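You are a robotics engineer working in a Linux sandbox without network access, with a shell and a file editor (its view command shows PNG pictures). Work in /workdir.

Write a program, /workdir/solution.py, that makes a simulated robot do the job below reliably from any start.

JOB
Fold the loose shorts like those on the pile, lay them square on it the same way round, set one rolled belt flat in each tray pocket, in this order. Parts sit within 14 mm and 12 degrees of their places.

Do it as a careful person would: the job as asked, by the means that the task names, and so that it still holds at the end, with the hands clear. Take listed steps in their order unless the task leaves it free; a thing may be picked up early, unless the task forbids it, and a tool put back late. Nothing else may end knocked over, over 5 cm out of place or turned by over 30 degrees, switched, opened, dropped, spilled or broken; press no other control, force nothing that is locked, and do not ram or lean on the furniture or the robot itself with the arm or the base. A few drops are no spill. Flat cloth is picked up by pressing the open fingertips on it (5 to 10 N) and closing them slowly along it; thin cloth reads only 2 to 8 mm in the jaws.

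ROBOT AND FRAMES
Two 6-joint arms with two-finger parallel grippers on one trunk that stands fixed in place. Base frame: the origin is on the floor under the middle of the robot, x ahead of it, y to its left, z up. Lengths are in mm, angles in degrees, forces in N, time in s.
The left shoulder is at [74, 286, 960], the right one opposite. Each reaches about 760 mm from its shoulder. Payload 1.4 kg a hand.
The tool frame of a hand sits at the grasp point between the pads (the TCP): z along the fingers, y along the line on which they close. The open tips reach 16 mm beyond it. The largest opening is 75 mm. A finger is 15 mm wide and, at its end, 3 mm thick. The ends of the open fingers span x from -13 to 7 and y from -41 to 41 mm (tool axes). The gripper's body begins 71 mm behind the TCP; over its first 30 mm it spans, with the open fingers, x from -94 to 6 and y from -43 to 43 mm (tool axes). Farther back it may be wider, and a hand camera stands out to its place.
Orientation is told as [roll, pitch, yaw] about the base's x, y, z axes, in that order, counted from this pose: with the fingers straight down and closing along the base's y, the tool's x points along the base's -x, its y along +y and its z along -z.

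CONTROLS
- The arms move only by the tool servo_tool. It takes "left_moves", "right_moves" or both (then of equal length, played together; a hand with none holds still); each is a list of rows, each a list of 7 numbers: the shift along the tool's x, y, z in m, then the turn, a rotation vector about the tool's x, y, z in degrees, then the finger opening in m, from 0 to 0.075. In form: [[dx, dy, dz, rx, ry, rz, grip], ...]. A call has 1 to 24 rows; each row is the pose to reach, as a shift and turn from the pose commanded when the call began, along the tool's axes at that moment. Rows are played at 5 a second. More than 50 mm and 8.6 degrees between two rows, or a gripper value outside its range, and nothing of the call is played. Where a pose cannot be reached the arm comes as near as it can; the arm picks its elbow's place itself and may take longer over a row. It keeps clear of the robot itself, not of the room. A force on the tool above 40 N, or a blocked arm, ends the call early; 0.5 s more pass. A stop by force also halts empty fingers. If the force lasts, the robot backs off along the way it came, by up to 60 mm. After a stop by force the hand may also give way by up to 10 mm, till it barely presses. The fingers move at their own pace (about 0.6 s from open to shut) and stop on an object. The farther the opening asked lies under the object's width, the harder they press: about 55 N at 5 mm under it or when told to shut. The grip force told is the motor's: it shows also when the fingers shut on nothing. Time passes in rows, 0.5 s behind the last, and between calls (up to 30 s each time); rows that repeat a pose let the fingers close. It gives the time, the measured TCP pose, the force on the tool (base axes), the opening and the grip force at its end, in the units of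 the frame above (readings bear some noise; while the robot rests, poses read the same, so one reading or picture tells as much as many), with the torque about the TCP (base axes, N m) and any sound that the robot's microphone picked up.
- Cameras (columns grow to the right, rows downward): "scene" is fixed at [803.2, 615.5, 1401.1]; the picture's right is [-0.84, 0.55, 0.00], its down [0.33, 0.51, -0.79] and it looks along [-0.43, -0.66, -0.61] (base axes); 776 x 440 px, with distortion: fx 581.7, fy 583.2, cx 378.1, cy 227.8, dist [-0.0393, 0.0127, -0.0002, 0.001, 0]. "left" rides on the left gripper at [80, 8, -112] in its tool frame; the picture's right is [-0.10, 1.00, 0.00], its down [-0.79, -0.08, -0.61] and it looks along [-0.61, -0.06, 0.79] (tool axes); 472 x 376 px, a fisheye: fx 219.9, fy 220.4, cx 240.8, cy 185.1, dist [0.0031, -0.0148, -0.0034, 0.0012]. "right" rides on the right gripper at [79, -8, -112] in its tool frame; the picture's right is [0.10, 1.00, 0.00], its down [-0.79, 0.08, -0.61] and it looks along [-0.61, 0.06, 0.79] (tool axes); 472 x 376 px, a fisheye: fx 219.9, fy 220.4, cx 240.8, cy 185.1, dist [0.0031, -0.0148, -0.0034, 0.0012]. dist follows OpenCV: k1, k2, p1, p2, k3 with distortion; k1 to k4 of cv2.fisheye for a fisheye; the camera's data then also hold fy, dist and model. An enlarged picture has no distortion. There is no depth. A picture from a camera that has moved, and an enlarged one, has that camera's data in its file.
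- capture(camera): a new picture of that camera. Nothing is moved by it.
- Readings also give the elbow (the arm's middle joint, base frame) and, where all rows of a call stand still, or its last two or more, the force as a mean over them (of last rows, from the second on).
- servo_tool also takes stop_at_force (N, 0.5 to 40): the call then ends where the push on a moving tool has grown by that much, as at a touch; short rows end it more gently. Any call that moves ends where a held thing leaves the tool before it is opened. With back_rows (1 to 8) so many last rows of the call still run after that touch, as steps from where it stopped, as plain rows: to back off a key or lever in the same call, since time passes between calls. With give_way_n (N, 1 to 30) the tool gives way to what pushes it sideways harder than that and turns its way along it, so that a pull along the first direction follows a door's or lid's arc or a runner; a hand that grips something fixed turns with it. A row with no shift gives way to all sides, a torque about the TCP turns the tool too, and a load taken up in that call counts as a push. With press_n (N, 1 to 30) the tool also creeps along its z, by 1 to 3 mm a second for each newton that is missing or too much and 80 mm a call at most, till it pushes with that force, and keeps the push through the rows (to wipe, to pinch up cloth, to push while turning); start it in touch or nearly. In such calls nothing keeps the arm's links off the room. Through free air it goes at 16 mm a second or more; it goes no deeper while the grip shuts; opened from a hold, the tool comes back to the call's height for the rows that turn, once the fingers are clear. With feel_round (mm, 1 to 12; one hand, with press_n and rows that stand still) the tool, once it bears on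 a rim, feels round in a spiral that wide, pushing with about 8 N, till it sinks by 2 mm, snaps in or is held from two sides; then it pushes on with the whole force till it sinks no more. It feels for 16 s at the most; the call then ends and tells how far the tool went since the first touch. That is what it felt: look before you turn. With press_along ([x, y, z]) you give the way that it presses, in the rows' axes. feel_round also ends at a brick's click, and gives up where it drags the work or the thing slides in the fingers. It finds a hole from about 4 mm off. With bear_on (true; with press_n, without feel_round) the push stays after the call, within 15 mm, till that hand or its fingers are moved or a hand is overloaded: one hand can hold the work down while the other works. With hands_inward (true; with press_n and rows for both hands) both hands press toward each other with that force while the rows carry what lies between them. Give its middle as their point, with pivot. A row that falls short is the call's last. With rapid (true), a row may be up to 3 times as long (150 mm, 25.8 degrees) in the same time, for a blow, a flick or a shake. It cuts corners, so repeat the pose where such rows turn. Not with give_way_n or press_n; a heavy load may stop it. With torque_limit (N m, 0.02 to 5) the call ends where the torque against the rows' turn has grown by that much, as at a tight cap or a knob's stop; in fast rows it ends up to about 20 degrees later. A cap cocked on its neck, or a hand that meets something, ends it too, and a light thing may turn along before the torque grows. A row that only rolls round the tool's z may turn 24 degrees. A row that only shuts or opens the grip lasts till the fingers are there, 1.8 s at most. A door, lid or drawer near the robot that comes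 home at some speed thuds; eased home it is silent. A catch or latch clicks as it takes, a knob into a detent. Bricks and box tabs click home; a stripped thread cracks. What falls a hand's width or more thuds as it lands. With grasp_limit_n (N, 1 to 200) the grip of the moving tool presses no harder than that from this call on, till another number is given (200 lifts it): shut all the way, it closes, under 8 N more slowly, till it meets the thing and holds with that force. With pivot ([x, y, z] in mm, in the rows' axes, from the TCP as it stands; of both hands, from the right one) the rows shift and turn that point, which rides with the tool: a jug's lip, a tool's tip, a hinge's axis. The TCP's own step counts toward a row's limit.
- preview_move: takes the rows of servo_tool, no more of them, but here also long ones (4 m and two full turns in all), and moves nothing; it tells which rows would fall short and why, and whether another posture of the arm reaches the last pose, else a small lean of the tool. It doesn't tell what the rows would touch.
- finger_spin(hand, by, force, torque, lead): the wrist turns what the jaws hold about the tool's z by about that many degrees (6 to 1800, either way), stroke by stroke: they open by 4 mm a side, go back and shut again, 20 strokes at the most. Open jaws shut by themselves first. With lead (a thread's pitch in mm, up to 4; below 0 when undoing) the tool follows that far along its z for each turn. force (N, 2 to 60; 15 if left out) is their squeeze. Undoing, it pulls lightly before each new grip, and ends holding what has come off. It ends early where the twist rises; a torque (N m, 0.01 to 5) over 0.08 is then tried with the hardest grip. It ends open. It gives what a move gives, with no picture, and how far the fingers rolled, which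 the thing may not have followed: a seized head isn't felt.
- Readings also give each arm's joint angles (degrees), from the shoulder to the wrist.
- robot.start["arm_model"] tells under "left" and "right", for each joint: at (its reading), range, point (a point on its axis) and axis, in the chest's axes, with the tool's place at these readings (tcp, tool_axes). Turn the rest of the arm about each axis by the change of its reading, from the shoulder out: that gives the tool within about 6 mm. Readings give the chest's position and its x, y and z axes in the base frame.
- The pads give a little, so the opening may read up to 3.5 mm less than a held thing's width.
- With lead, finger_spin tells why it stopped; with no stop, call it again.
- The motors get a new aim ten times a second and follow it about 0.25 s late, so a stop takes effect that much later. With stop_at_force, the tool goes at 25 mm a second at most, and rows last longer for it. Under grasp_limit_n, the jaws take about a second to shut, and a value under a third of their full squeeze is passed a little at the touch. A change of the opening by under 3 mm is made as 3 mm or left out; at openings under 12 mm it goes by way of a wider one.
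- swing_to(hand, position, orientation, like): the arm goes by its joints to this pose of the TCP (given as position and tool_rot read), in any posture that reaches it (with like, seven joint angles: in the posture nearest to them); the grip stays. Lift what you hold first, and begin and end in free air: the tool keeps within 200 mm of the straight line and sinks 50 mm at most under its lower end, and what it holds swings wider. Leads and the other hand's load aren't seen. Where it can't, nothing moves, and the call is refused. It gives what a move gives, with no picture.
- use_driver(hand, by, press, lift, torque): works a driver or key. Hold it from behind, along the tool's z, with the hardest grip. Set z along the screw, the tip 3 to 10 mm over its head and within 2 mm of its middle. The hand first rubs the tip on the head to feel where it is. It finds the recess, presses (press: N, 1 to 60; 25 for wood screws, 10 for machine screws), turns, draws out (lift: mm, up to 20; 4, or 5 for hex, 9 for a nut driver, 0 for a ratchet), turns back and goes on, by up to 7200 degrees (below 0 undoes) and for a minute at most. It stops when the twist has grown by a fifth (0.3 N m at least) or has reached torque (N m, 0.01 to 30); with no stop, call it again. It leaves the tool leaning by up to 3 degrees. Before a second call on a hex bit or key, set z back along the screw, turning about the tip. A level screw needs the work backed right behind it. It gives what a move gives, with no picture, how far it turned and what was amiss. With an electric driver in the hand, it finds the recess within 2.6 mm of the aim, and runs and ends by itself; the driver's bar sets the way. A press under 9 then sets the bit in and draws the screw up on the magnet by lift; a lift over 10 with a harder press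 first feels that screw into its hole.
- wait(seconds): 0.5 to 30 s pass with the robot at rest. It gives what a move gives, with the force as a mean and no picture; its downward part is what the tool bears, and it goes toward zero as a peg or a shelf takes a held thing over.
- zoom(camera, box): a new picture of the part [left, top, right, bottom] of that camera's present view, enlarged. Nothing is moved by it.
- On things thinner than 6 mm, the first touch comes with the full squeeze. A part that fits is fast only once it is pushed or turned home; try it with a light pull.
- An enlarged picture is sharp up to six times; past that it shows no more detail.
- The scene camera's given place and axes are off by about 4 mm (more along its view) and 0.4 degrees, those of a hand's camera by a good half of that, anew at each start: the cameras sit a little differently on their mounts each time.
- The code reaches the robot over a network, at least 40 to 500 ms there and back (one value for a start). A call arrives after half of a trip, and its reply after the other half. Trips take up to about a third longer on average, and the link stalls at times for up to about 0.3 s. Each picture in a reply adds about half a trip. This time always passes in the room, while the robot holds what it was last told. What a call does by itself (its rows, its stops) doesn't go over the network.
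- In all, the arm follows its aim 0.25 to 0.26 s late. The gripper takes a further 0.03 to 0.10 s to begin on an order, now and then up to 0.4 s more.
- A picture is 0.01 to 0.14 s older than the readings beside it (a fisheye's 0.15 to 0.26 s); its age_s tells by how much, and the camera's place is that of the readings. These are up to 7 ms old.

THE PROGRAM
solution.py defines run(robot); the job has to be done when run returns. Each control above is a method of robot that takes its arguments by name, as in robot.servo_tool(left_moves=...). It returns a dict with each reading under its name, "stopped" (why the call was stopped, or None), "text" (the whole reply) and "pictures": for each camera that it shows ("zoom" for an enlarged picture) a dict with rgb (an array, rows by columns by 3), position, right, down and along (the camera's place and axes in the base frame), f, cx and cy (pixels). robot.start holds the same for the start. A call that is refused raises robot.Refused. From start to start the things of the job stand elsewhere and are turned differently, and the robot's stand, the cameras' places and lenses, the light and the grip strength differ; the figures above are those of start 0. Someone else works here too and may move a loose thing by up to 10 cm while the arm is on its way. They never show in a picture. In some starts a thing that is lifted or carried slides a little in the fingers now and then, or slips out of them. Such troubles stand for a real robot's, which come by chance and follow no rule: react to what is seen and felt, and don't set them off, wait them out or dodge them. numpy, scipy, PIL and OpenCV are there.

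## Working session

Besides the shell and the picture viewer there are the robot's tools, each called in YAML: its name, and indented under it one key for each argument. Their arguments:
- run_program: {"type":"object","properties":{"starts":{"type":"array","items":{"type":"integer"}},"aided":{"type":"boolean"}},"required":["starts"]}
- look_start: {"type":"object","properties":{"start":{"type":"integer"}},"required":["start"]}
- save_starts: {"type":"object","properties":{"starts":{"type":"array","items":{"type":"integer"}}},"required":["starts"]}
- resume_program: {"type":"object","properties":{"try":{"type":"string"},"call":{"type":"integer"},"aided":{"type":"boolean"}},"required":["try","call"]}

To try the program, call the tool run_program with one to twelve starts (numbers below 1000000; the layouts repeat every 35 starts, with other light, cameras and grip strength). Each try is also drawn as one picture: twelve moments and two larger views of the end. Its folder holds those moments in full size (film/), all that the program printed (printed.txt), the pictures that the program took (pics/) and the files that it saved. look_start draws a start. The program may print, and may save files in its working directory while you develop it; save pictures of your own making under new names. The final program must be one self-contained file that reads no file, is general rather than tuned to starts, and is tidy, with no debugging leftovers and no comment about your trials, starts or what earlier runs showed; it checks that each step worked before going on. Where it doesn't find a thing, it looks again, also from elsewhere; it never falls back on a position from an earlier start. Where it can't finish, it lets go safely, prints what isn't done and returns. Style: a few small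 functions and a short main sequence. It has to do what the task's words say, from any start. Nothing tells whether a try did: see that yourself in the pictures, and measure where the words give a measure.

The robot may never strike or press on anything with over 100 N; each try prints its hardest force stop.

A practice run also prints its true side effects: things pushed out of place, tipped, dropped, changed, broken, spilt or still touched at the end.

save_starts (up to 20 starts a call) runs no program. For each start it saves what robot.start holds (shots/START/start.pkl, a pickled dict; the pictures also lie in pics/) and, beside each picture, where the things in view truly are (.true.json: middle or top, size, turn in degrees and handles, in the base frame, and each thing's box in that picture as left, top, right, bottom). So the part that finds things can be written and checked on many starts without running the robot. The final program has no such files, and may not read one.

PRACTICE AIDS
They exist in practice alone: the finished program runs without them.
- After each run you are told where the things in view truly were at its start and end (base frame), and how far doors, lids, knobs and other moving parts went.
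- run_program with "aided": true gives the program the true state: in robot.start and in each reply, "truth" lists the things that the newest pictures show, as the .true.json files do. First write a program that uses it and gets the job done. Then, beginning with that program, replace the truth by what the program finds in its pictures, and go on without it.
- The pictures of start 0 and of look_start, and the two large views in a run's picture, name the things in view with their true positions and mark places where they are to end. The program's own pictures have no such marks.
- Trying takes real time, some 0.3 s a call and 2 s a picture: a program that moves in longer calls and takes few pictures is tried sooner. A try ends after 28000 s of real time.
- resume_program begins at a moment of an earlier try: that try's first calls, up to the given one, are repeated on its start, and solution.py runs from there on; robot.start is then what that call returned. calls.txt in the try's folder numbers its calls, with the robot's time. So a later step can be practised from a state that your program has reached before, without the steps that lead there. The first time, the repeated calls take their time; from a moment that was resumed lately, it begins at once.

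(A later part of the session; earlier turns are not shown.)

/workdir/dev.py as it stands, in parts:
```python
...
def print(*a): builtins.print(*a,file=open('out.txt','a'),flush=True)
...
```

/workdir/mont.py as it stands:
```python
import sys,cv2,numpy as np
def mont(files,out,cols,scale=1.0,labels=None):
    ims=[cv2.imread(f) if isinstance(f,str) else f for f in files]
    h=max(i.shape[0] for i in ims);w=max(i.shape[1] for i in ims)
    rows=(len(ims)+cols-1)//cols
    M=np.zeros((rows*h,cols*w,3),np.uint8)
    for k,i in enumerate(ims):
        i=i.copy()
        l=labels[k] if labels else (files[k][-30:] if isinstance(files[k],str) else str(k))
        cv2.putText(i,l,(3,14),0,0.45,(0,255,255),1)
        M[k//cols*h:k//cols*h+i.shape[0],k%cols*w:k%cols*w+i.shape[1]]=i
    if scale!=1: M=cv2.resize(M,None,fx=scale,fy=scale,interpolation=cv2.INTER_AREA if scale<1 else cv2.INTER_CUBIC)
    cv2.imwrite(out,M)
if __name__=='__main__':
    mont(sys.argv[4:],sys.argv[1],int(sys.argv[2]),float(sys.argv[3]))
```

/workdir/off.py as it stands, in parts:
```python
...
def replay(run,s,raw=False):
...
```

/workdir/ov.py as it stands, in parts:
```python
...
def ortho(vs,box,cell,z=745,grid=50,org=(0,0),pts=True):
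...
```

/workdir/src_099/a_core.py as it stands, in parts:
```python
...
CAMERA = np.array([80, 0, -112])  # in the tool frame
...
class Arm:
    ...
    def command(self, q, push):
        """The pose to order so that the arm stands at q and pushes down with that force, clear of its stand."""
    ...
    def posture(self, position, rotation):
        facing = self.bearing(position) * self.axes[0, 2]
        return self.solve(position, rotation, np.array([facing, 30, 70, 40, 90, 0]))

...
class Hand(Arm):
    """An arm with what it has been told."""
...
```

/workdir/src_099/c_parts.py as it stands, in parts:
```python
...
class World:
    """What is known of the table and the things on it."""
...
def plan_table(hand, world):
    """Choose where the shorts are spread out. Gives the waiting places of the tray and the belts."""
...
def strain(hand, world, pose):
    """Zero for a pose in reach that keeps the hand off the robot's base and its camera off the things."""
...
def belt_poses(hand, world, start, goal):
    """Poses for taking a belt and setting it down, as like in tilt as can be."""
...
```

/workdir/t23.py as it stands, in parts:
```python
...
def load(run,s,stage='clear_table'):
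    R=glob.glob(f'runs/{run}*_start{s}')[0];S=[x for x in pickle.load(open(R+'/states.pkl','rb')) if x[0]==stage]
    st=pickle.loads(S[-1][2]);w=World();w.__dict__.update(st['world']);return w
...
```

View /workdir/v/a.png

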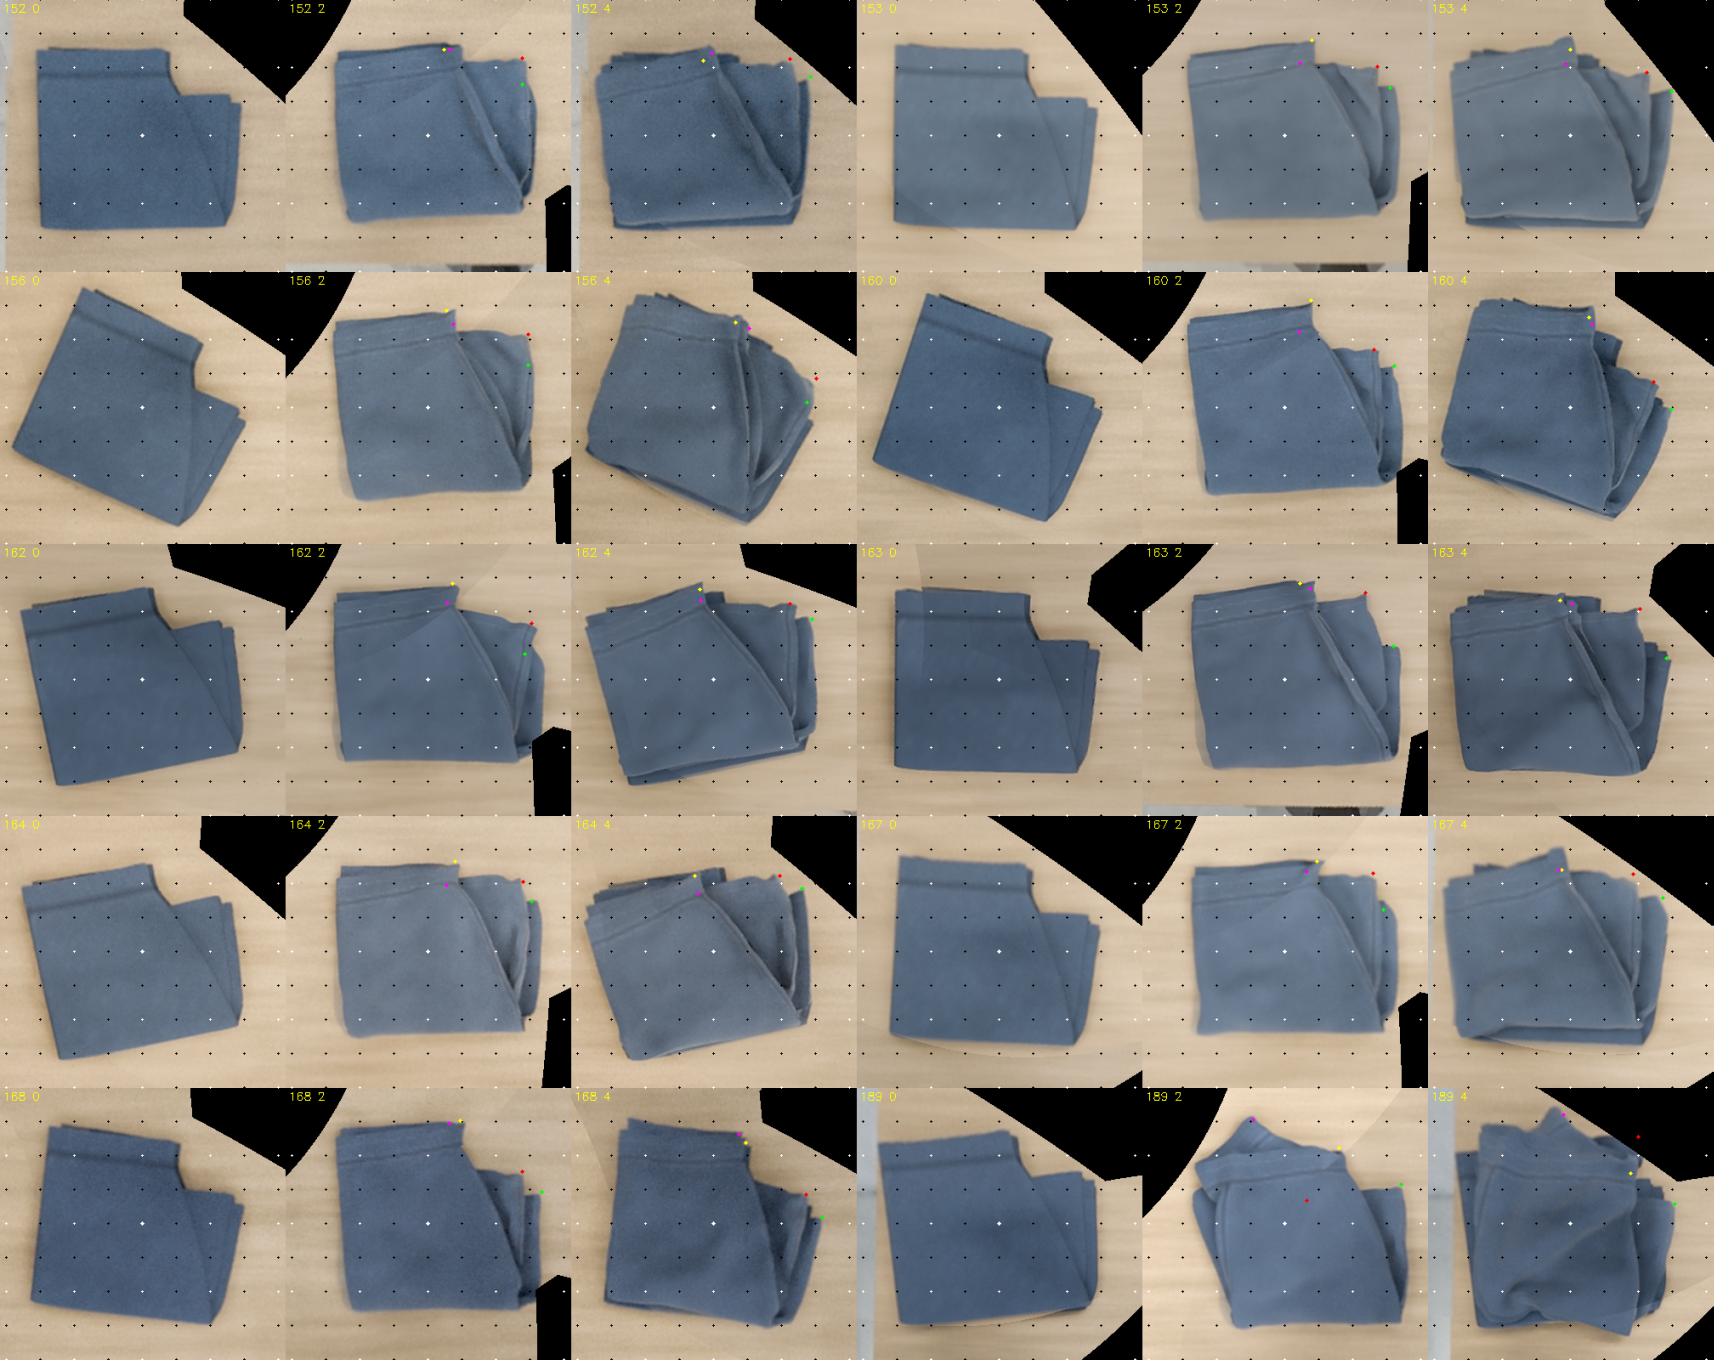

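```bash
cd /workdir; cat src/d_cloth.py; cat pv.py
```

```text
# ---------------------------------------------------------------- cloth in pictures

SIGHT = np.array([-0.61, 0.0, 0.79])  # where a hand's camera looks, in the tool frame
WAIST = 364  # between the hands when they hold the waist's corners
PILE_TOP = TABLE + 32
SKEW = 9
TRIES = 3


def overlook(rig, hand, point, distance):
    """A picture of a point from as nearly straight above as the arm gets."""
    for tilt in range(0, 75, 5):
        rotation = tool(hand.bearing(point), tilt, 105 * hand.side)
        ray = spin(28 * np.cross(UP, rotation @ SIGHT) / np.hypot(*(rotation @ SIGHT)[:2])) @ rotation @ SIGHT
        pose = point - distance * ray - rotation @ CAMERA, rotation
        if hand.shortfall(*pose) < 3 and hand.stretch(*pose) < 7:
            break
    rig.move({hand: (hand.lifted(), None, 0)})
    rig.swing(hand, hand.posture(*pose))
    rig.move({hand: pose})
    return rig.look(hand)


def pieces(mask):
    """Outlines of the pieces of cloth in a mask, from right to left."""
    count, labels = cv2.connectedComponents(opened(mask, 20).astype(np.uint8))
    gaps = np.array([BENCH.clearance(labels != i) for i in range(1, count)])
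    masks = [mask & (gap == gaps.min(0)) & (gap < 60) for gap in gaps]
    found = [BENCH.points(outline) for own in masks for outline in outlines(own, 5000)]
    return sorted(found, key=lambda outline: outline[:, 1].mean())


def middle_of(outline):
    moments = cv2.moments(outline.astype(np.float32))
    return at(np.array([moments['m10'], moments['m01']]) / moments['m00'])


def corner(outline, heading):
    """The point of an outline that lies farthest along a heading."""
    return at(outline[(outline @ way(heading)[:2]).argmax()])


def other_corner(outline, tip):
    """The outermost corner on the right that lies a waist's width from the tip, or None."""
    before, after = (np.roll(outline, steps, axis=0) - outline for steps in (-10, 10))
    angles = (heading_of(after.T) - heading_of(before.T)) % 360
    outward = wrap(heading_of((outline - tip[:2]).T) - heading_of(middle_of(outline) - tip))
    likely = (angles < 135) & (outline[:, 1] < tip[1] - 100) & (abs(apart(outline.T, tip) - WAIST + 15) < 45)
    return at(outline[likely][(angles - 5 * outward)[likely].argmin()]) if likely.any() else None


def rim(outline, point, heading):
    """Where the line from a point along a heading leaves the outline."""
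    along, across = ((outline - point[:2]) @ turn('z', heading)[:2, :2]).T
    return at(point) + along[abs(across) < abs(across).min() + 5].max() * way(heading)


def crotch_of(outline):
    """The bottom of the outline's deepest notch."""
    cells = BENCH.cells(outline)
    notches = cv2.convexityDefects(cells, cv2.convexHull(cells, returnPoints=False))[:, 0]
    return at(outline[notches[notches[:, 3].argmax(), 2]])


def gap_at(outline, point, heading):
    """Middle and width of the gap between the legs at the point."""
    along, across = ((outline - point[:2]) @ turn('z', heading)[:2, :2]).T
    near = across[abs(along) < 4]
    left, right = near[near > 0].min(initial=100), near[near < 0].max(initial=-100)
    return at(point) + (left + right) / 2 * way(heading + 90), left - right


def outline_in(world, views, middle, z):
    """The outline of the cloth that the views show about the middle."""
    mask = (vote(views, z, is_cloth) > 0.5) & (~world.pile_area | (apart(middle, world.pile) < 100))
    found = [BENCH.points(outline) for outline in outlines(mask, 1500)]
    if not found:
        raise Trouble('the shorts were lost from sight')
    return min(found, key=lambda outline: apart(middle_of(outline), middle))


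def sight_shorts(rig, world, middle, z=TABLE + 4):
    """The outline of the shorts lying about the middle, seen from both hands."""
    rig.move({hand: (at((350, middle[1] + 190 * hand.side), 1010), tool(0, 5), 0) for hand in rig.hands}, hold=1)
    return outline_in(world, [rig.look(hand) for hand in rig.hands], middle, z)


def outline_below(rig, world, middle, z):
    """The outline of the cloth about the middle, seen from above by the left hand."""
    sideways = way(rig.left.bearing(middle) + 90)
    views = [overlook(rig, rig.left, at(middle + s * sideways, z), 350) for s in (-80, 80)]
    return outline_in(world, views, middle, z)


def find_loose_corner(rig, world):
    """The other corner of the waist if it shows on the right, and how far inward it lies uncovered."""
    held = rig.left.pose()[0]
    rig.move({rig.right: (at(held + [-305, -220, 0], 1000), tool(0, 5), 0)}, hold=1)
    outline = outline_in(world, [rig.look(rig.right)], held - [300, 0, 0], TABLE + 5)
    tip = other_corner(outline, held)
    if tip is None:
        return None, 0
    along, across = ((outline - tip[:2]) @ turn('z', heading_of(held - tip))[:2, :2]).T
    return tip, across[abs(along + 22) < 8].min(initial=100)


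def find_cloth(rig, world):
    """Find the heap and, to its left, the pile."""
    rig.rest(*rig.hands)
    views = [rig.look()] + [peek(rig, rig.left, at((470, y)), 330) for y in (150, 480, 800)]
    found = pieces(vote(views, TABLE + 20, is_cloth) > 0.6)
    if len(found) < 2:
        raise Trouble('the shorts and the pile were not both found')
    world.heap, world.pile = middle_of(found[0]), middle_of(found[-1])
    world.pile_area = BENCH.clearance(~BENCH.fill(found[-1])) < 8


def peeping_corner(outline):
    """The tip of a flat corner that peeps out beside a flap on a heap's far side, and its seam's heading; or None."""
    cells, middle, corners = BENCH.cells(outline), middle_of(outline), []
    for *ends, bottom, depth in cv2.convexityDefects(cells, cv2.convexHull(cells, returnPoints=False))[:, 0]:
        flap, tip = sorted(outline[ends], key=lambda end: end[1])
        if depth * BENCH.cell / 256 > 9 and abs(heading_of(tip - middle[:2])) < 55 and apart(tip, outline[bottom]) < 30:
            corners.append((apart(tip, outline[bottom]), at(tip), (heading_of(flap - tip) + 196) % 360))
    return min(corners, key=lambda found: found[0])[1:] if corners else None


def find_tab(rig, world):
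    """The corner of the waist that shows in the heap, and the heading of its side seam."""
    rig.rest(rig.left)
    tabs = []
    for offset in ((100, 20, 0), (120, 45, 0), (120, -10, 0), (80, 40, 0), (140, 20, 0)):
        view = overlook(rig, rig.left, world.heap + offset, 300)
        tab = peeping_corner(outline_in(world, [view], world.heap, TABLE + 3))
        for other in tabs if tab else []:
            if apart(tab[0], other[0]) < 5:
                return (tab[0] + other[0]) / 2, (tab[1] + other[1]) / 2
        tabs += [tab] if tab else []
    raise Trouble('no corner of the waist shows')


# ---------------------------------------------------------------- handling cloth

def holds(hand, least=1, most=20):
    return least < hand.width < most


def check_hold(*hands):
    if not all(map(holds, hands)):
        raise Trouble('the shorts slipped out of the fingers')


def shut(rig, targets, **how):
    """Shut the fingers; cloth that shifts between them may end the first call early."""
    return rig.move(targets, **how) or rig.move(targets, **how)


def pinch(rig, hand, point, rotation, opening):
    """Press the open fingertips on flat cloth and shut them slowly. Tells whether they hold it."""
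    position, _ = tips_at(at(point, TABLE + 1), rotation)
    rig.move({hand: (position + 150 * UP, rotation, opening)}, load=0)
    lowered = lower(rig, hand, (position, rotation), fully=False)
    if lowered and rig.move({hand: (position - 4 * UP, None)}, rows=7, push=7):
        shut(rig, {hand: (None, None, 0)}, rows=7, hold=2, push=7)
    rig.move({hand: (position + 15 * UP, None)}, rows=4)
    hand.trim = np.zeros(3)
    return holds(hand)


def pinch_through(rig, hand, point, rotation, opening, least):
    """Pinch again till the jaws read thick enough to hold all layers."""
    for _ in range(TRIES):
        if pinch(rig, hand, point, rotation, opening) and hand.width > least:
            return
        rig.move({hand: (None, None, 30)}, hold=1)
    raise Trouble('not all layers of the shorts could be pinched')


def reaching(hand, point, heading):
    """The most upright tool, closing across the heading, that reaches a point on the table."""
    rotations = [tool(heading, tilt) for tilt in range(6, 48, 2)]
    beyond = point + 8 * way(hand.bearing(point))
    return next((rotation for rotation in rotations if hand.shortfall(*tips_at(beyond, rotation)) < 1), rotations[-1])


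def leaning(hand, point, heading, least):
    """The pose at the point with jaws that close across the heading, leaned outward as far as the reach needs."""
    outward = way(hand.bearing(point))
    poses = [tips_at(point, spin(np.cross(outward, UP) * lean) @ tool(heading, 0)) for lean in range(least, 86, 5)]
    return next((pose for pose in poses if hand.shortfall(pose[0] + 12 * outward, pose[1]) < 1), poses[-1])


def lean_on(heading, side, bank, tilt):
    """Jaws that close across the heading, banked toward its left (side 1) or right and tilted along it."""
    return turn('z', heading) @ turn('x', side * bank) @ tool(0, tilt)


def edge_poses(edges, inside, height, opening):
    """Targets with each hand's lower fingertip so far inside its edge, given as (point, rotation), and so high."""
    targets = {}
    for hand, (point, rotation) in edges.items():
        down = -np.sign(rotation[2, 1]) * rotation[:, 1]
        inward = -at(down, 0) / np.hypot(*down[:2])
        tip = TIP * rotation[:, 2] + (opening / 2 + 2) * down - 4 * abs(rotation[2, 0]) * UP
        targets[hand] = point + height * UP + inside * inward - tip, rotation, opening
    return targets


def feel_table(rig, hand, pose):
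    """Press on downward from the pose till the table bears the fingertip; trim the hand to skim along there."""
    for below in (3, 8, 13, 18):
        rig.move({hand: (pose[0] - below * UP, None)}, rows=2, hold=1, push=3)
        borne = hand.pose()[0][2] - hand.goal[0][2]
        if borne > -2.5:
            break
    hand.trim[2] += min(borne - below - 2.5, 3)
    rig.move({hand: pose}, rows=2)


def scoop(rig, edges, opening, depth, feeler=None):
    """Slide the lower fingers under the edges and grip. The feeler first finds the table's height by touch."""
    def poses(inside, height, width=opening):
        return edge_poses(edges, inside, height, width)

    if not (rig.move(poses(-22, 90), load=0) and rig.move(poses(-22, 25), hold=1)):
        return
    rig.settle(*edges)
    rig.move(poses(-22, 0), rows=5, hold=1)
    if feeler in edges:
        feel_table(rig, feeler, poses(-22, 0)[feeler])
    for height in (0, 3, 6):  # a fingertip that sticks on the table comes free higher up
        slid = rig.move(poses(depth, height), rows=3 if height else 8, hold=1)
        if slid and all(apart(hand.goal[0], hand.pose()[0]) < 12 for hand in edges):
            break
    shut(rig, poses(depth, 2.5, 0), rows=4, hold=2)
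    rig.move(poses(depth - 10, 19, 0), rows=3)
    for hand in edges:
        hand.trim = np.zeros(3)


def withdraw(rig, edges, opening, depth):
    """Lay the edges down again and take the fingers out from under them."""
    rig.move(edge_poses(edges, depth - 8, 12, 0), rows=3)
    rig.move(edge_poses(edges, depth - 8, 8, opening), rows=3, hold=1)
    rig.move(edge_poses(edges, -35, 15, opening), rows=4)
    rig.move(edge_poses(edges, -35, 130, opening))


# ---------------------------------------------------------------- spreading and folding

def take_corner(rig, world):
    """The left hand takes the heap by the corner of the waist that shows."""
    left = rig.left
    for _ in range(TRIES):
        tip, seam = find_tab(rig, world)
        point = tip + 10 * way(seam) + 7 * way(seam + 90)
        if pinch(rig, left, point, tool(seam - 90, left.tilt_for(point, 16) + 4), 36):
            break
    else:
        raise Trouble('the corner of the waist could not be pinched')
    rig.move({left: (at(tip, 850), tool(seam - 90, 40))}, step=25, load=1)


def draw_out(rig, world, roll=-60):
    """The left hand lifts the shorts till they fall open, and draws them along the table."""
    left, y = rig.left, np.clip(world.waist[1] + 100, 90, 170)

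    def poses(stations):
        return {left: [(place, tool(-15, tilt, roll + more)) for place, tilt, more in stations]}

    end = np.array([700, y, 775])
    rig.move(poses([((520, (left.goal[0][1] + y) / 2, 1100), 70, 15), ((450, y, 1420), 105, 10)]), hold=2, load=3.5)
    check_hold(left)
    rig.move(poses([((330, y, 1290), 85, 5), ((330, y, 1130), 55, 0)]), step=30, load=2.5)
    rig.move(poses([((520, y, 880), 40, 0), (end, left.tilt_for(end), 0)]), step=30, load=0.5)
    check_hold(left)


def catch_corner(rig, world):
    """The right hand pinches the other corner of the waist; if it is covered, the shorts are turned and drawn anew."""
    right = rig.right
    for roll in (-100, -15, -120, 20, -60, -100, -60):
        tip, free = find_loose_corner(rig, world)
        if free < 32:
            rig.rest(right)
            draw_out(rig, world, roll if tip is None else max(roll, -25))
            continue
        edge = heading_of(rig.left.pose()[0] - tip)
        point = tip + 9 * way(edge) + min(10, free - 30) * way(edge + 95)
        if pinch(rig, right, point, tool(edge, right.tilt_for(point, 26) + 4), 36):
            return
        rise(rig, right, 120)
    raise Trouble('the second corner of the waist could not be pinched')


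def lay_out(rig, world):
    """Both hands lift the shorts by the waist, draw them forward over the table's edge and let go."""
    far, y = world.waist[:2]

    def poses(hand, stations):
        path = []
        for x, z, tilt in stations:
            point = np.array([x, y + hand.side * WAIST / 2, z])
            heading = np.clip(hand.bearing(point), -45, 55)
            rotations = [tool(heading, more, max(-90, heading - 90)) for more in range(tilt, 63, 2)]
            path.append((point, next((each for each in rotations if hand.stretch(point, each) < 10), rotations[-1])))
        return path

    back = [(430, 1000, 45), (300, 1225, 62), (215, 1215, 60)]
    forth = [(215, 1180, 57), (far - 260, 990, 35), (far - 30, 790, 35), (far, 762, 35)]
    rig.move({hand: poses(hand, back) for hand in rig.hands}, step=30, hold=3, load=1.8)
    rig.move({hand: poses(hand, forth) for hand in rig.hands}, step=30, hold=1, load=0)
    check_hold(*rig.hands)
    rig.move({hand: (None, None, 25) for hand in rig.hands}, hold=1)
    rig.move({hand: (hand.goal[0] + [5, -4 * hand.side, 90], None) for hand in rig.hands})


def find_spine(rig, world):
    """Where to pinch the waist's middle and the two inseams, a little right of the line between them."""
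    outline = sight_shorts(rig, world, world.waist - [230, 0, 0])
    crotch, hips = crotch_of(outline), world.waist - [70, 0, 0]
    if cv2.contourArea(outline.astype(np.float32)) < 185000 or apart(crotch, world.waist - [257, 0, 0]) > 50:
        raise Trouble('the shorts do not lie flat')
    middle = (rim(outline, hips, 90) + rim(outline, hips, -90)) / 2
    heading = heading_of(middle - crotch)
    gaps = [gap_at(outline, crotch - s * way(heading), heading) for s in range(30, 125, 5)]
    nearest = max(world.edge + 25, 325, middle[1] + 165)
    gap = [gaps[0][0], *(point for point, width in gaps if width < 58 and point[0] > nearest)][-1]
    heading = heading_of(middle - gap)
    rig.rest(rig.right)
    top = rim(outline_in(world, [overlook(rig, rig.left, hips, 300)], hips, TABLE + 4), middle, heading)
    rig.rest(rig.left)
    return top - 24 * way(heading) - 9 * way(heading + 90), gap, heading


def take_spine(rig, world):
    """The right hand draws the legs together and pinches both inseams; the left one pinches the waist's middle."""
    left, right = rig.hands
    top, gap, heading = find_spine(rig, world)
    rotation = reaching(right, gap, heading)
    pinch(rig, right, gap, rotation, 75)
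    rig.move({right: (None, None, 30)}, hold=1)
    pinch_through(rig, right, gap - 7 * way(heading + 90), rotation, 72, 2.5)
    rig.move({right: leaning(right, at(gap, TABLE + 22), heading, 50)})
    pinch_through(rig, left, top, reaching(left, top, heading), 65, 4)
    world.spine = top, gap


def fold_along(rig, world):
    """Lift the shorts by their middle line, so that the halves hang together, and draw them onto the table."""
    span, heading = apart(*world.spine) - 4, 18
    end = at((335 + span * way(heading)[0], world.waist[1] + 205), 0)

    def ends(stations):
        return [(end + top, end - span * way(heading) + gap) for top, gap in stations]

    def paths(pairs):
        left, right = [], []
        for top, gap in pairs:
            gap, along = top + (gap - top) * span / np.linalg.norm(gap - top), heading_of(top - gap)
            left.append(leaning(rig.left, top, along, 25))
            right.append(leaning(rig.right, gap, along, int(np.interp(rig.right.radius(gap), [250, 400], [20, 45]))))
        return {rig.left: left, rig.right: right}

    up = [((-20, -248, 1000), (0, -276, 980)), ((-45, -302, 1120), (-10, -366, 1050))]
    down = [((-45, -302, 1080), (-10, -366, 1000)), ((-35, -302, 1020), (-7, -250, 950)),
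            ((-20, -295, 895), (-4, -185, 885)), ((-12, -185, 858), (-3, -110, 825)),
            ((-5, -70, 778), (0, -40, 772)), ((0, 0, 758), (0, 0, 758))]
    up, down = paths([[at(point, 830) for point in world.spine]] + ends(up)), paths(ends(down))
    rig.move(up, step=30, hold=4, load=1.8)
    rig.move({hand: down[hand][:2] for hand in rig.hands}, step=25, hold=2, load=1)
    rig.move({hand: down[hand][2:] for hand in rig.hands}, step=25, hold=1, load=0)
    check_hold(*rig.hands)
    rig.move({hand: (None, None, 25) for hand in rig.hands}, hold=1)
    rig.move({hand: (hand.goal[0] + [0, 20 * hand.side, 165 + 35 * hand.side], None) for hand in rig.hands})
    world.half = at(end), heading


def take_middle(rig, world):
    """Both hands take the halved shorts by their edges, half way along. One that misses a layer reaches farther."""
    top, heading = world.half
    station = top - 110 * way(heading + 90) - 226 * way(heading)
    heading -= SKEW
    rig.rest(rig.right)
    outline = sight_shorts(rig, world, station, TABLE + 6)
    edges = {hand: (rim(outline, station, heading + 90 * hand.side) + hover * UP,
                    lean_on(heading - yaw, -hand.side, bank, 0))
             for hand, hover, yaw, bank in zip(rig.hands, (1, -1), (-6, 12), (54, 66))}
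    for depth, least, most in ((36, 3.3, 7), (41, 3.3, 7), (46, 2.4, 20), (46, 2.4, 20)):
        scoop(rig, edges, 45, depth, feeler=rig.right)
        limits = {rig.left: (least,), rig.right: (least, most)}  # an open edge that reads thick is only bunched up
        edges = {hand: edges[hand] for hand in edges if not holds(hand, *limits[hand])}
        if not edges:
            return
        withdraw(rig, edges, 45, depth)
    raise Trouble('the halved shorts could not be taken up')


def fold_across(rig, world):
    """Lift the halved shorts by their middle and lay them down again, the waist on top."""
    end = at((390, np.clip(world.pile[1] - 540, min(world.waist[1] - 30, 150), 150)), 0)
    breadth = apart(rig.left.goal[0], rig.right.goal[0]) - 3

    def poses(hand, stations):
        return [(end + [x, (breadth / 2 + out) * hand.side, z], lean_on(hand.side * yaw, -hand.side, bank, tilt))
                for x, out, z, bank, yaw, tilt in stations]

    up = [(100, 0, 900, 65, 15, 0), (230, 0, 1020, 75, 30, 0), (290, 0, 1030, 80, 35, 0)]
    down = [(280, 0, 990, 80, 35, 0), (230, 0, 950, 75, 25, 0), (75, 0, 800, 60, 5, 15),
            (35, 0, 775, 55, 0, 20), (0, 0, 770, 55, 0, 20)]
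    away = [(-5, 60, 795, 55, 0, 20), (-5, 80, 850, 55, 0, 20), (-5, 80, 930, 30, 0, 10)]
    rig.move({hand: (at(hand.goal[0], 880), None) for hand in rig.hands}, step=30, load=1)
    rig.move({hand: poses(hand, up) for hand in rig.hands}, step=30, hold=3, load=1.8)
    rig.move({hand: poses(hand, down) for hand in rig.hands}, step=25, hold=1, load=0)
    check_hold(*rig.hands)
    rig.move({hand: (None, None, 20) for hand in rig.hands}, hold=1)
    rig.move({hand: poses(hand, away) for hand in rig.hands})
    world.packet = at(end + [110, -15, 0])
# pv.py run start first [cols] [scale]: logged pictures in order
from off import *
run=sys.argv[1];ims=[];lab=[]
for s in map(int,sys.argv[2].split(',')):
    rig,V=replay(run,s);sel=sys.argv[3]
    W=[V[int(i)] for i in sel.split(',')] if sel[-1].isdigit() else [v for v in V if any(t in v.name+':'+v.e['tag'] for t in sel.split(','))]
    for v in W:
        im=(255*(v.rgb[...,::-1]/255.)**.75).astype(np.uint8).copy()
        for t in v.truth or []:
            for k,q in enumerate(t.get('own_corners',[])): cv2.circle(im,tuple(map(int,v.pixels(q))),4,[(0,0,255),(0,255,0),(0,255,255),(255,0,255)][k],-1)
        k=min(560/im.shape[1],380/im.shape[0]);ims.append(cv2.resize(im,None,fx=k,fy=k,interpolation=cv2.INTER_AREA));lab.append(f'{s} {V.index(v)} {v.e["tag"]}')
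mont(ims,'v/a.png',int(sys.argv[4]) if len(sys.argv)>4 else 3,float(sys.argv[5]) if len(sys.argv)>5 else .8,lab)
```

```bash
cd /workdir; python3 -c "
from ov import *
rig,V=replay('099',189)
for i,v in enumerate(V): print(i,v.e['t'],v.name,v.e['tag'])
" | sed -n 40,100p; cat ov.py
```

```text
39 240.8 right peek<search
40 246.8 right peek<search
41 250.3 right share_below<g
42 277.8 right peek<search
43 283.5 right peek<search
44 287.3 right share_below<g
45 307.7 right peek<search
46 317.7 left overlook<find_tab
47 322.6 left overlook<find_tab
48 363.7 right find_loose_corner<g
49 383.2 right find_loose_corner<g
50 402.7 right find_loose_corner<g
51 423.2 right find_loose_corner<g
52 461.7 left sight_shorts<find_spine
53 463.4 right sight_shorts<find_spine
54 471.3 left overlook<find_spine
55 553.5 left sight_shorts<take_middle
56 555.1 right sight_shorts<take_middle
57 640.8 left overlook<outline_below
58 645.6 left overlook<outline_below
59 651.5 left overlook<outline_below
60 656.3 left overlook<outline_below
61 683.8 right watch_tow<tow
62 690.0 right watch_tow<tow
63 697.0 right watch_tow<tow
64 704.3 right watch_tow<tow
65 724.1 left overlook<outline_below
66 729.0 left overlook<outline_below
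67 736.6 right peek<search
68 740.5 right share_below<g
69 766.4 right peek<search
70 770.3 right share_below<g
71 790.1 right peek<search
72 793.0 right peek<search
73 798.2 right peek<search
74 802.0 right share_below<g
75 826.7 right peek<search
76 831.7 right peek<search
77 835.5 right share_below<g
78 859.2 right peek<search
79 863.9 right peek<search
80 867.6 right share_below<g
81 889.9 right peek<search
82 894.1 right peek<search
83 897.7 right share_below<g
84 920.4 right peek<search
85 923.8 right raised_belts<g
86 927.9 right raised_belts<g
87 945.7 right peek<search
88 950.0 scene steps<steps
from off import *
def ortho(vs,box,cell,z=745,grid=50,org=(0,0),pts=True):
    G=Grid(box[:2],box[2:],cell);acc=np.zeros((*G.x.shape,3));W=np.full(G.x.shape,1e-30)
    for v in vs:
        px=v.pixels(np.dstack([G.x,G.y,0*G.x+z])).astype(np.float32)
        im=cv2.remap(v.rgb[...,::-1].copy(),px,None,cv2.INTER_CUBIC)/np.exp(v.rig.wood[v.name][::-1])*[150,180,205]
        w=v.clear(px)*(500/np.hypot(np.hypot(G.x-v.eye[0],G.y-v.eye[1]),v.eye[2]-z))**16;acc+=im*w[...,None];W+=w
    im=np.clip(255*(np.maximum(acc/W[...,None],0)/255)**.7,0,255).astype(np.uint8)
    if grid:
        for x in np.arange(-1500,1500,grid):
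            for y in np.arange(-1500,1500,grid): cv2.circle(im,tuple(map(int,G.cells(np.array([x+org[0],y+org[1]])))),2 if x==y==0 else 1,(255,255,255) if x%100==0==y%100 else (0,0,0),-1)
    for v in vs[-1:] if pts else []:
        for t in v.truth or []:
            for k,q in enumerate(t.get('own_corners',[])): cv2.circle(im,tuple(map(int,G.cells(np.array(q)))),2,[(0,0,255),(0,255,0),(0,255,255),(255,0,255)][k],-1)
    return im[::-1,::-1].copy()
```

```bash
cd /workdir; python3 pv.py 099 189 51,52,53,54,55,56,59,60 3 1.0; cp v/a.png v/b.png; python3 - <<'E'
from ov import *
ims=[];lab=[]
for s in (189,151,152,153,156,160,162,163,164,167,168):
    rig,V=replay('099',s)
    for tag in ('sight_shorts<find_spine','sight_shorts<take_middle'):
        vs=[v for v in V if tag in v.e['tag']][:2];y=(vs[0].eye[1]+vs[1].eye[1])/2
        ims.append(ortho(vs,(150,790,y-370,y+370),2.2,744,0));lab.append(str(s))
mont(ims,'v/a.png',6,.95,lab)
E
```

```text
(no output)
```

View /workdir/v/a.png

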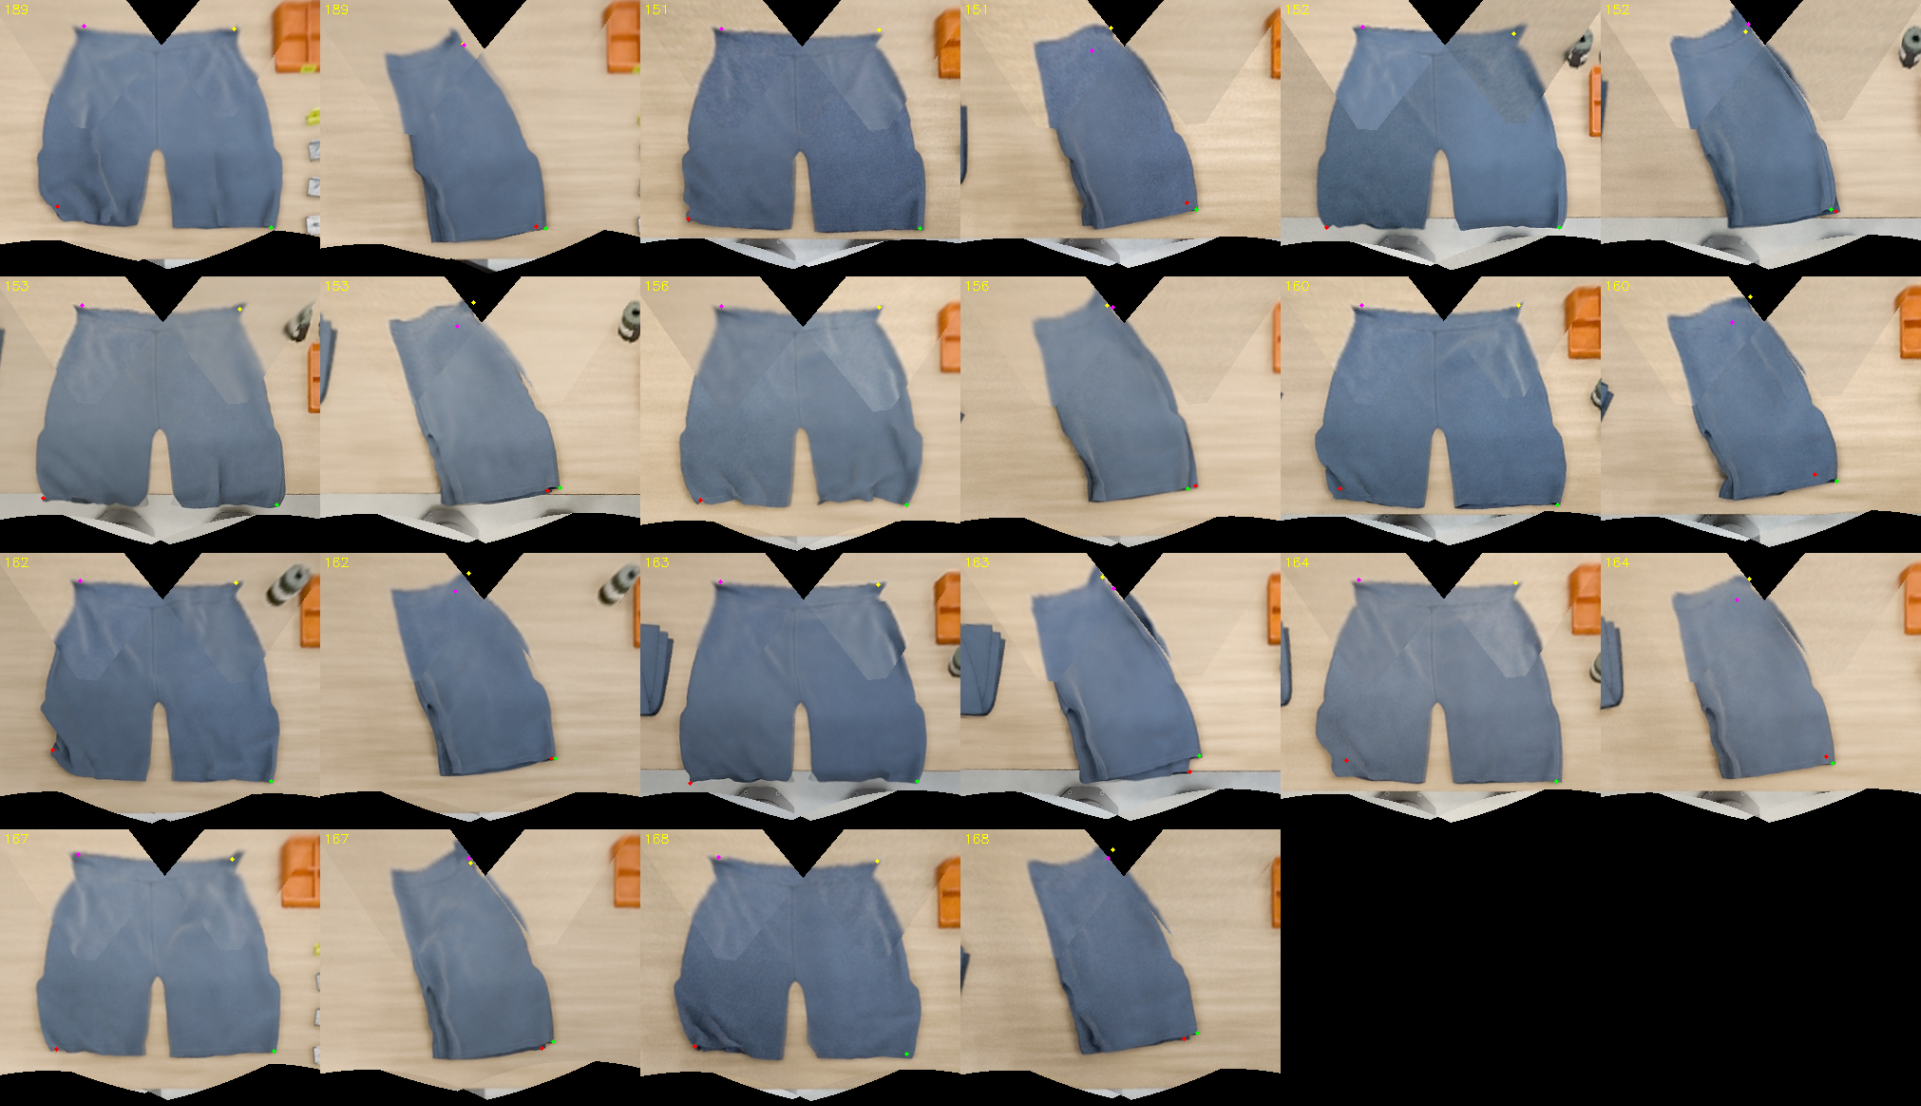

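View /workdir/v/b.png

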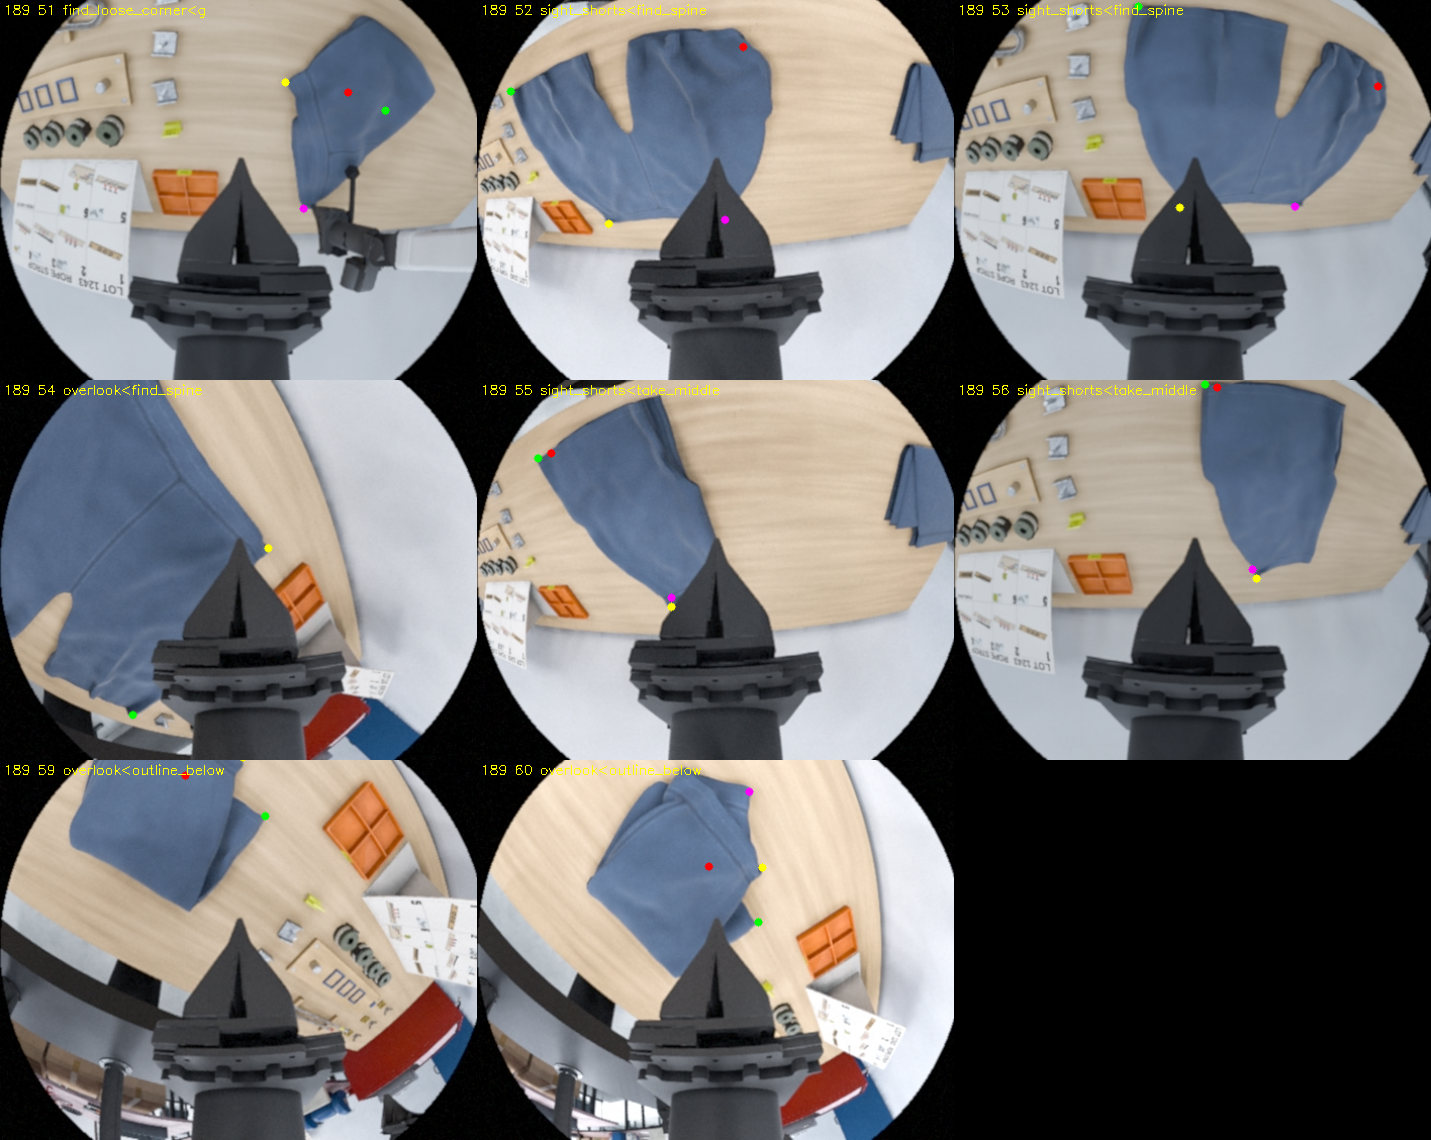

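```bash
cd /workdir; cat off.py; cat > t86.py <<'E'
from off import *
import pickle
for run,s in (('099',158),('095',88),('085',18),('099',189)):
    S=pickle.load(open(f'runs/{run}_start{s}/states.pkl','rb'))
    st=pickle.loads([x for x in S if x[0]=='clear_table'][0][2])
    h=Hand.__new__(Hand);h.__dict__=st['hands'][1];w=World();w.__dict__.update(st['world'])
    spot,spots=plan_table(h,w)
    for i,g in spots.items():
        pick,place=belt_poses(h,w,w.belts[i],g)
        cam=pick[0]+pick[1]@CAMERA;wr=pick[0]-200*pick[1][:,2]
        q=h.posture(*pick);c=h.command(q,0)
        print(run,s,i,w.belts[i],'pick',pick[0],'z',pick[1][:,2].round(2),'y',pick[1][:,1].round(2),'cam',cam,'wr',wr,'strain',round(strain(h,w,pick),1),'cmd',c[:3,3],'cmdcam',(c@[*CAMERA,1])[:3],'cmdwr',(c@[0,0,-200,1])[:3],q.round())
        break
E
python3 t86.py; grep -l "meet the robot" runs/0[6-9]*/out.txt | tr '\n' ' '
```

```text
# offline helpers
import glob,pickle,json,sys,numpy as np,cv2
from mont import mont
np.set_printoptions(precision=2,suppress=True,linewidth=200)
exec(''.join(open(f).read()+'\n\n' for f in sorted(glob.glob('/workdir/src/[a-y]_*.py'))))
class Fake:
    class Refused(Exception): pass
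    def __init__(s,start): s.start=start
def start(s):
    d=pickle.load(open(f'/workdir/shots/{s}/start.pkl','rb'));rig=Rig(Fake(d));V={}
    for h in (rig.left,rig.right,None):
        n=h.name if h else 'scene';V[n]=View(rig,h,d['pictures'][n]);rig.wood[n]=V[n].wood_colour()
    return rig,V
def entries(R):
    L=[];f=open(R+'/log.pkl','rb')
    while True:
        try: L.append(pickle.load(f))
        except Exception: return L
def replay(run,s,raw=False):
    R=glob.glob(f'/workdir/runs/{run}*_start{s}')[0];L=entries(R)
    d=pickle.load(open(f'/workdir/shots/{s%35}/start.pkl','rb'));rig=Rig(Fake(d));V=[]
    try:
        st=pickle.loads(pickle.load(open(R+'/states.pkl','rb'))[0][2])
        for h,dd in zip(rig.hands,st['hands']): h.__dict__.update(dd)
    except Exception as e: print(e)
    for e in L:
        h={'left':rig.left,'right':rig.right,'scene':None}[e['cam']];e['pic']['rgb']=cv2.imdecode(e['pic']['rgb'],1)
        if not raw: rig.left.errors,rig.right.errors,rig.mounts,_=e['cal']
        rig.wood=e['cal'][3]
        if h: h.q,h.width=e['q'],e['opening']
        v=View(rig,h,e['pic']);v.truth=e['truth'];v.e=e;V.append(v)
    return rig,V
def truths(V,name): return np.array(list({tuple(t['centre']) for v in V for t in v.truth or [] if t['name']==name}))
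def dry(hand,path,step=30):
    "worst shortfall, worst joint step and postures along a path of poses"
    pts=[(np.array(p,float),r,0,0) for p,r in path];q=hand.posture(*pts[0][:2]);worst=jump=0;qs=[q.astype(int).tolist()]
    for a,b in zip(pts,pts[1:]):
        n=int(np.ceil(max(1,np.linalg.norm(b[0]-a[0])/step,np.linalg.norm(twist(a[1].T@b[1]))/7.8)))
        for i in range(n):
            p,r,*_=between(a,b,(i+1)/n);q2=hand.solve(p,r,q);P=hand.forward(q2)[0]
            worst=max(worst,np.linalg.norm(P[:3,3]-p)+np.linalg.norm(twist(r@P[:3,:3].T)));jump=max(jump,abs(q2-q).max());q=q2
        qs.append(q.astype(int).tolist())
    return int(worst),int(jump),qs
099 158 3 [ 223.86 -152.94  776.  ] pick [ 223.63 -155.93  776.36] z [ 0.04  0.5  -0.87] y [-1.    0.08  0.  ] cam [ 213.88 -280.84  833.35] wr [ 215.85 -255.63  949.56] strain 0.0 cmd [ 225.64 -159.39  772.36] cmdcam [ 215.06 -283.09  831.78] cmdwr [ 221.12 -255.99  947.42] [ 30.   4. 158.  -1.  66. -51.]
095 88 3 [ 224.15 -152.92  776.  ] pick [ 223.92 -155.91  776.36] z [ 0.04  0.5  -0.87] y [-1.    0.08  0.  ] cam [ 214.49 -280.84  833.35] wr [ 216.4  -255.63  949.56] strain 0.0 cmd [ 225.51 -159.2   773.09] cmdcam [ 215.41 -282.85  832.69] cmdwr [ 221.43 -255.58  948.29] [ 31.   4. 158.  -0.  66. -51.]
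085 18 3 [ 224.39 -153.27  776.  ] pick [ 224.16 -156.26  776.36] z [ 0.04  0.5  -0.87] y [-1.    0.08  0.  ] cam [ 214.52 -281.18  833.35] wr [ 216.46 -255.97  949.56] strain 0.0 cmd [ 226.15 -159.35  773.42] cmdcam [ 215.85 -283.03  832.93] cmdwr [ 221.67 -255.82  948.56] [ 31.   4. 158.  -0.  66. -51.]
099 189 2 [259.58 -31.76 776.  ] pick [261.69 -28.84 777.2 ] z [ 0.05  0.07 -1.  ] y [-0.81  0.59  0.  ] cam [ 209.23 -101.3   881.8 ] wr [251.47 -42.96 976.44] strain 0.0 cmd [266.68 -25.6  778.71] cmdcam [214.71 -98.17 883.49] cmdwr [250.8  -35.41 977.84] [ 54.  35. 108.  33.  90.   0.]
runs/067_start0/out.txt runs/075_start14/out.txt runs/075_start18/out.txt runs/075_start30/out.txt runs/075_start5/out.txt runs/075_start9/out.txt runs/085_start4/out.txt runs/086_start39/out.txt runs/099_start158/out.txt 
```

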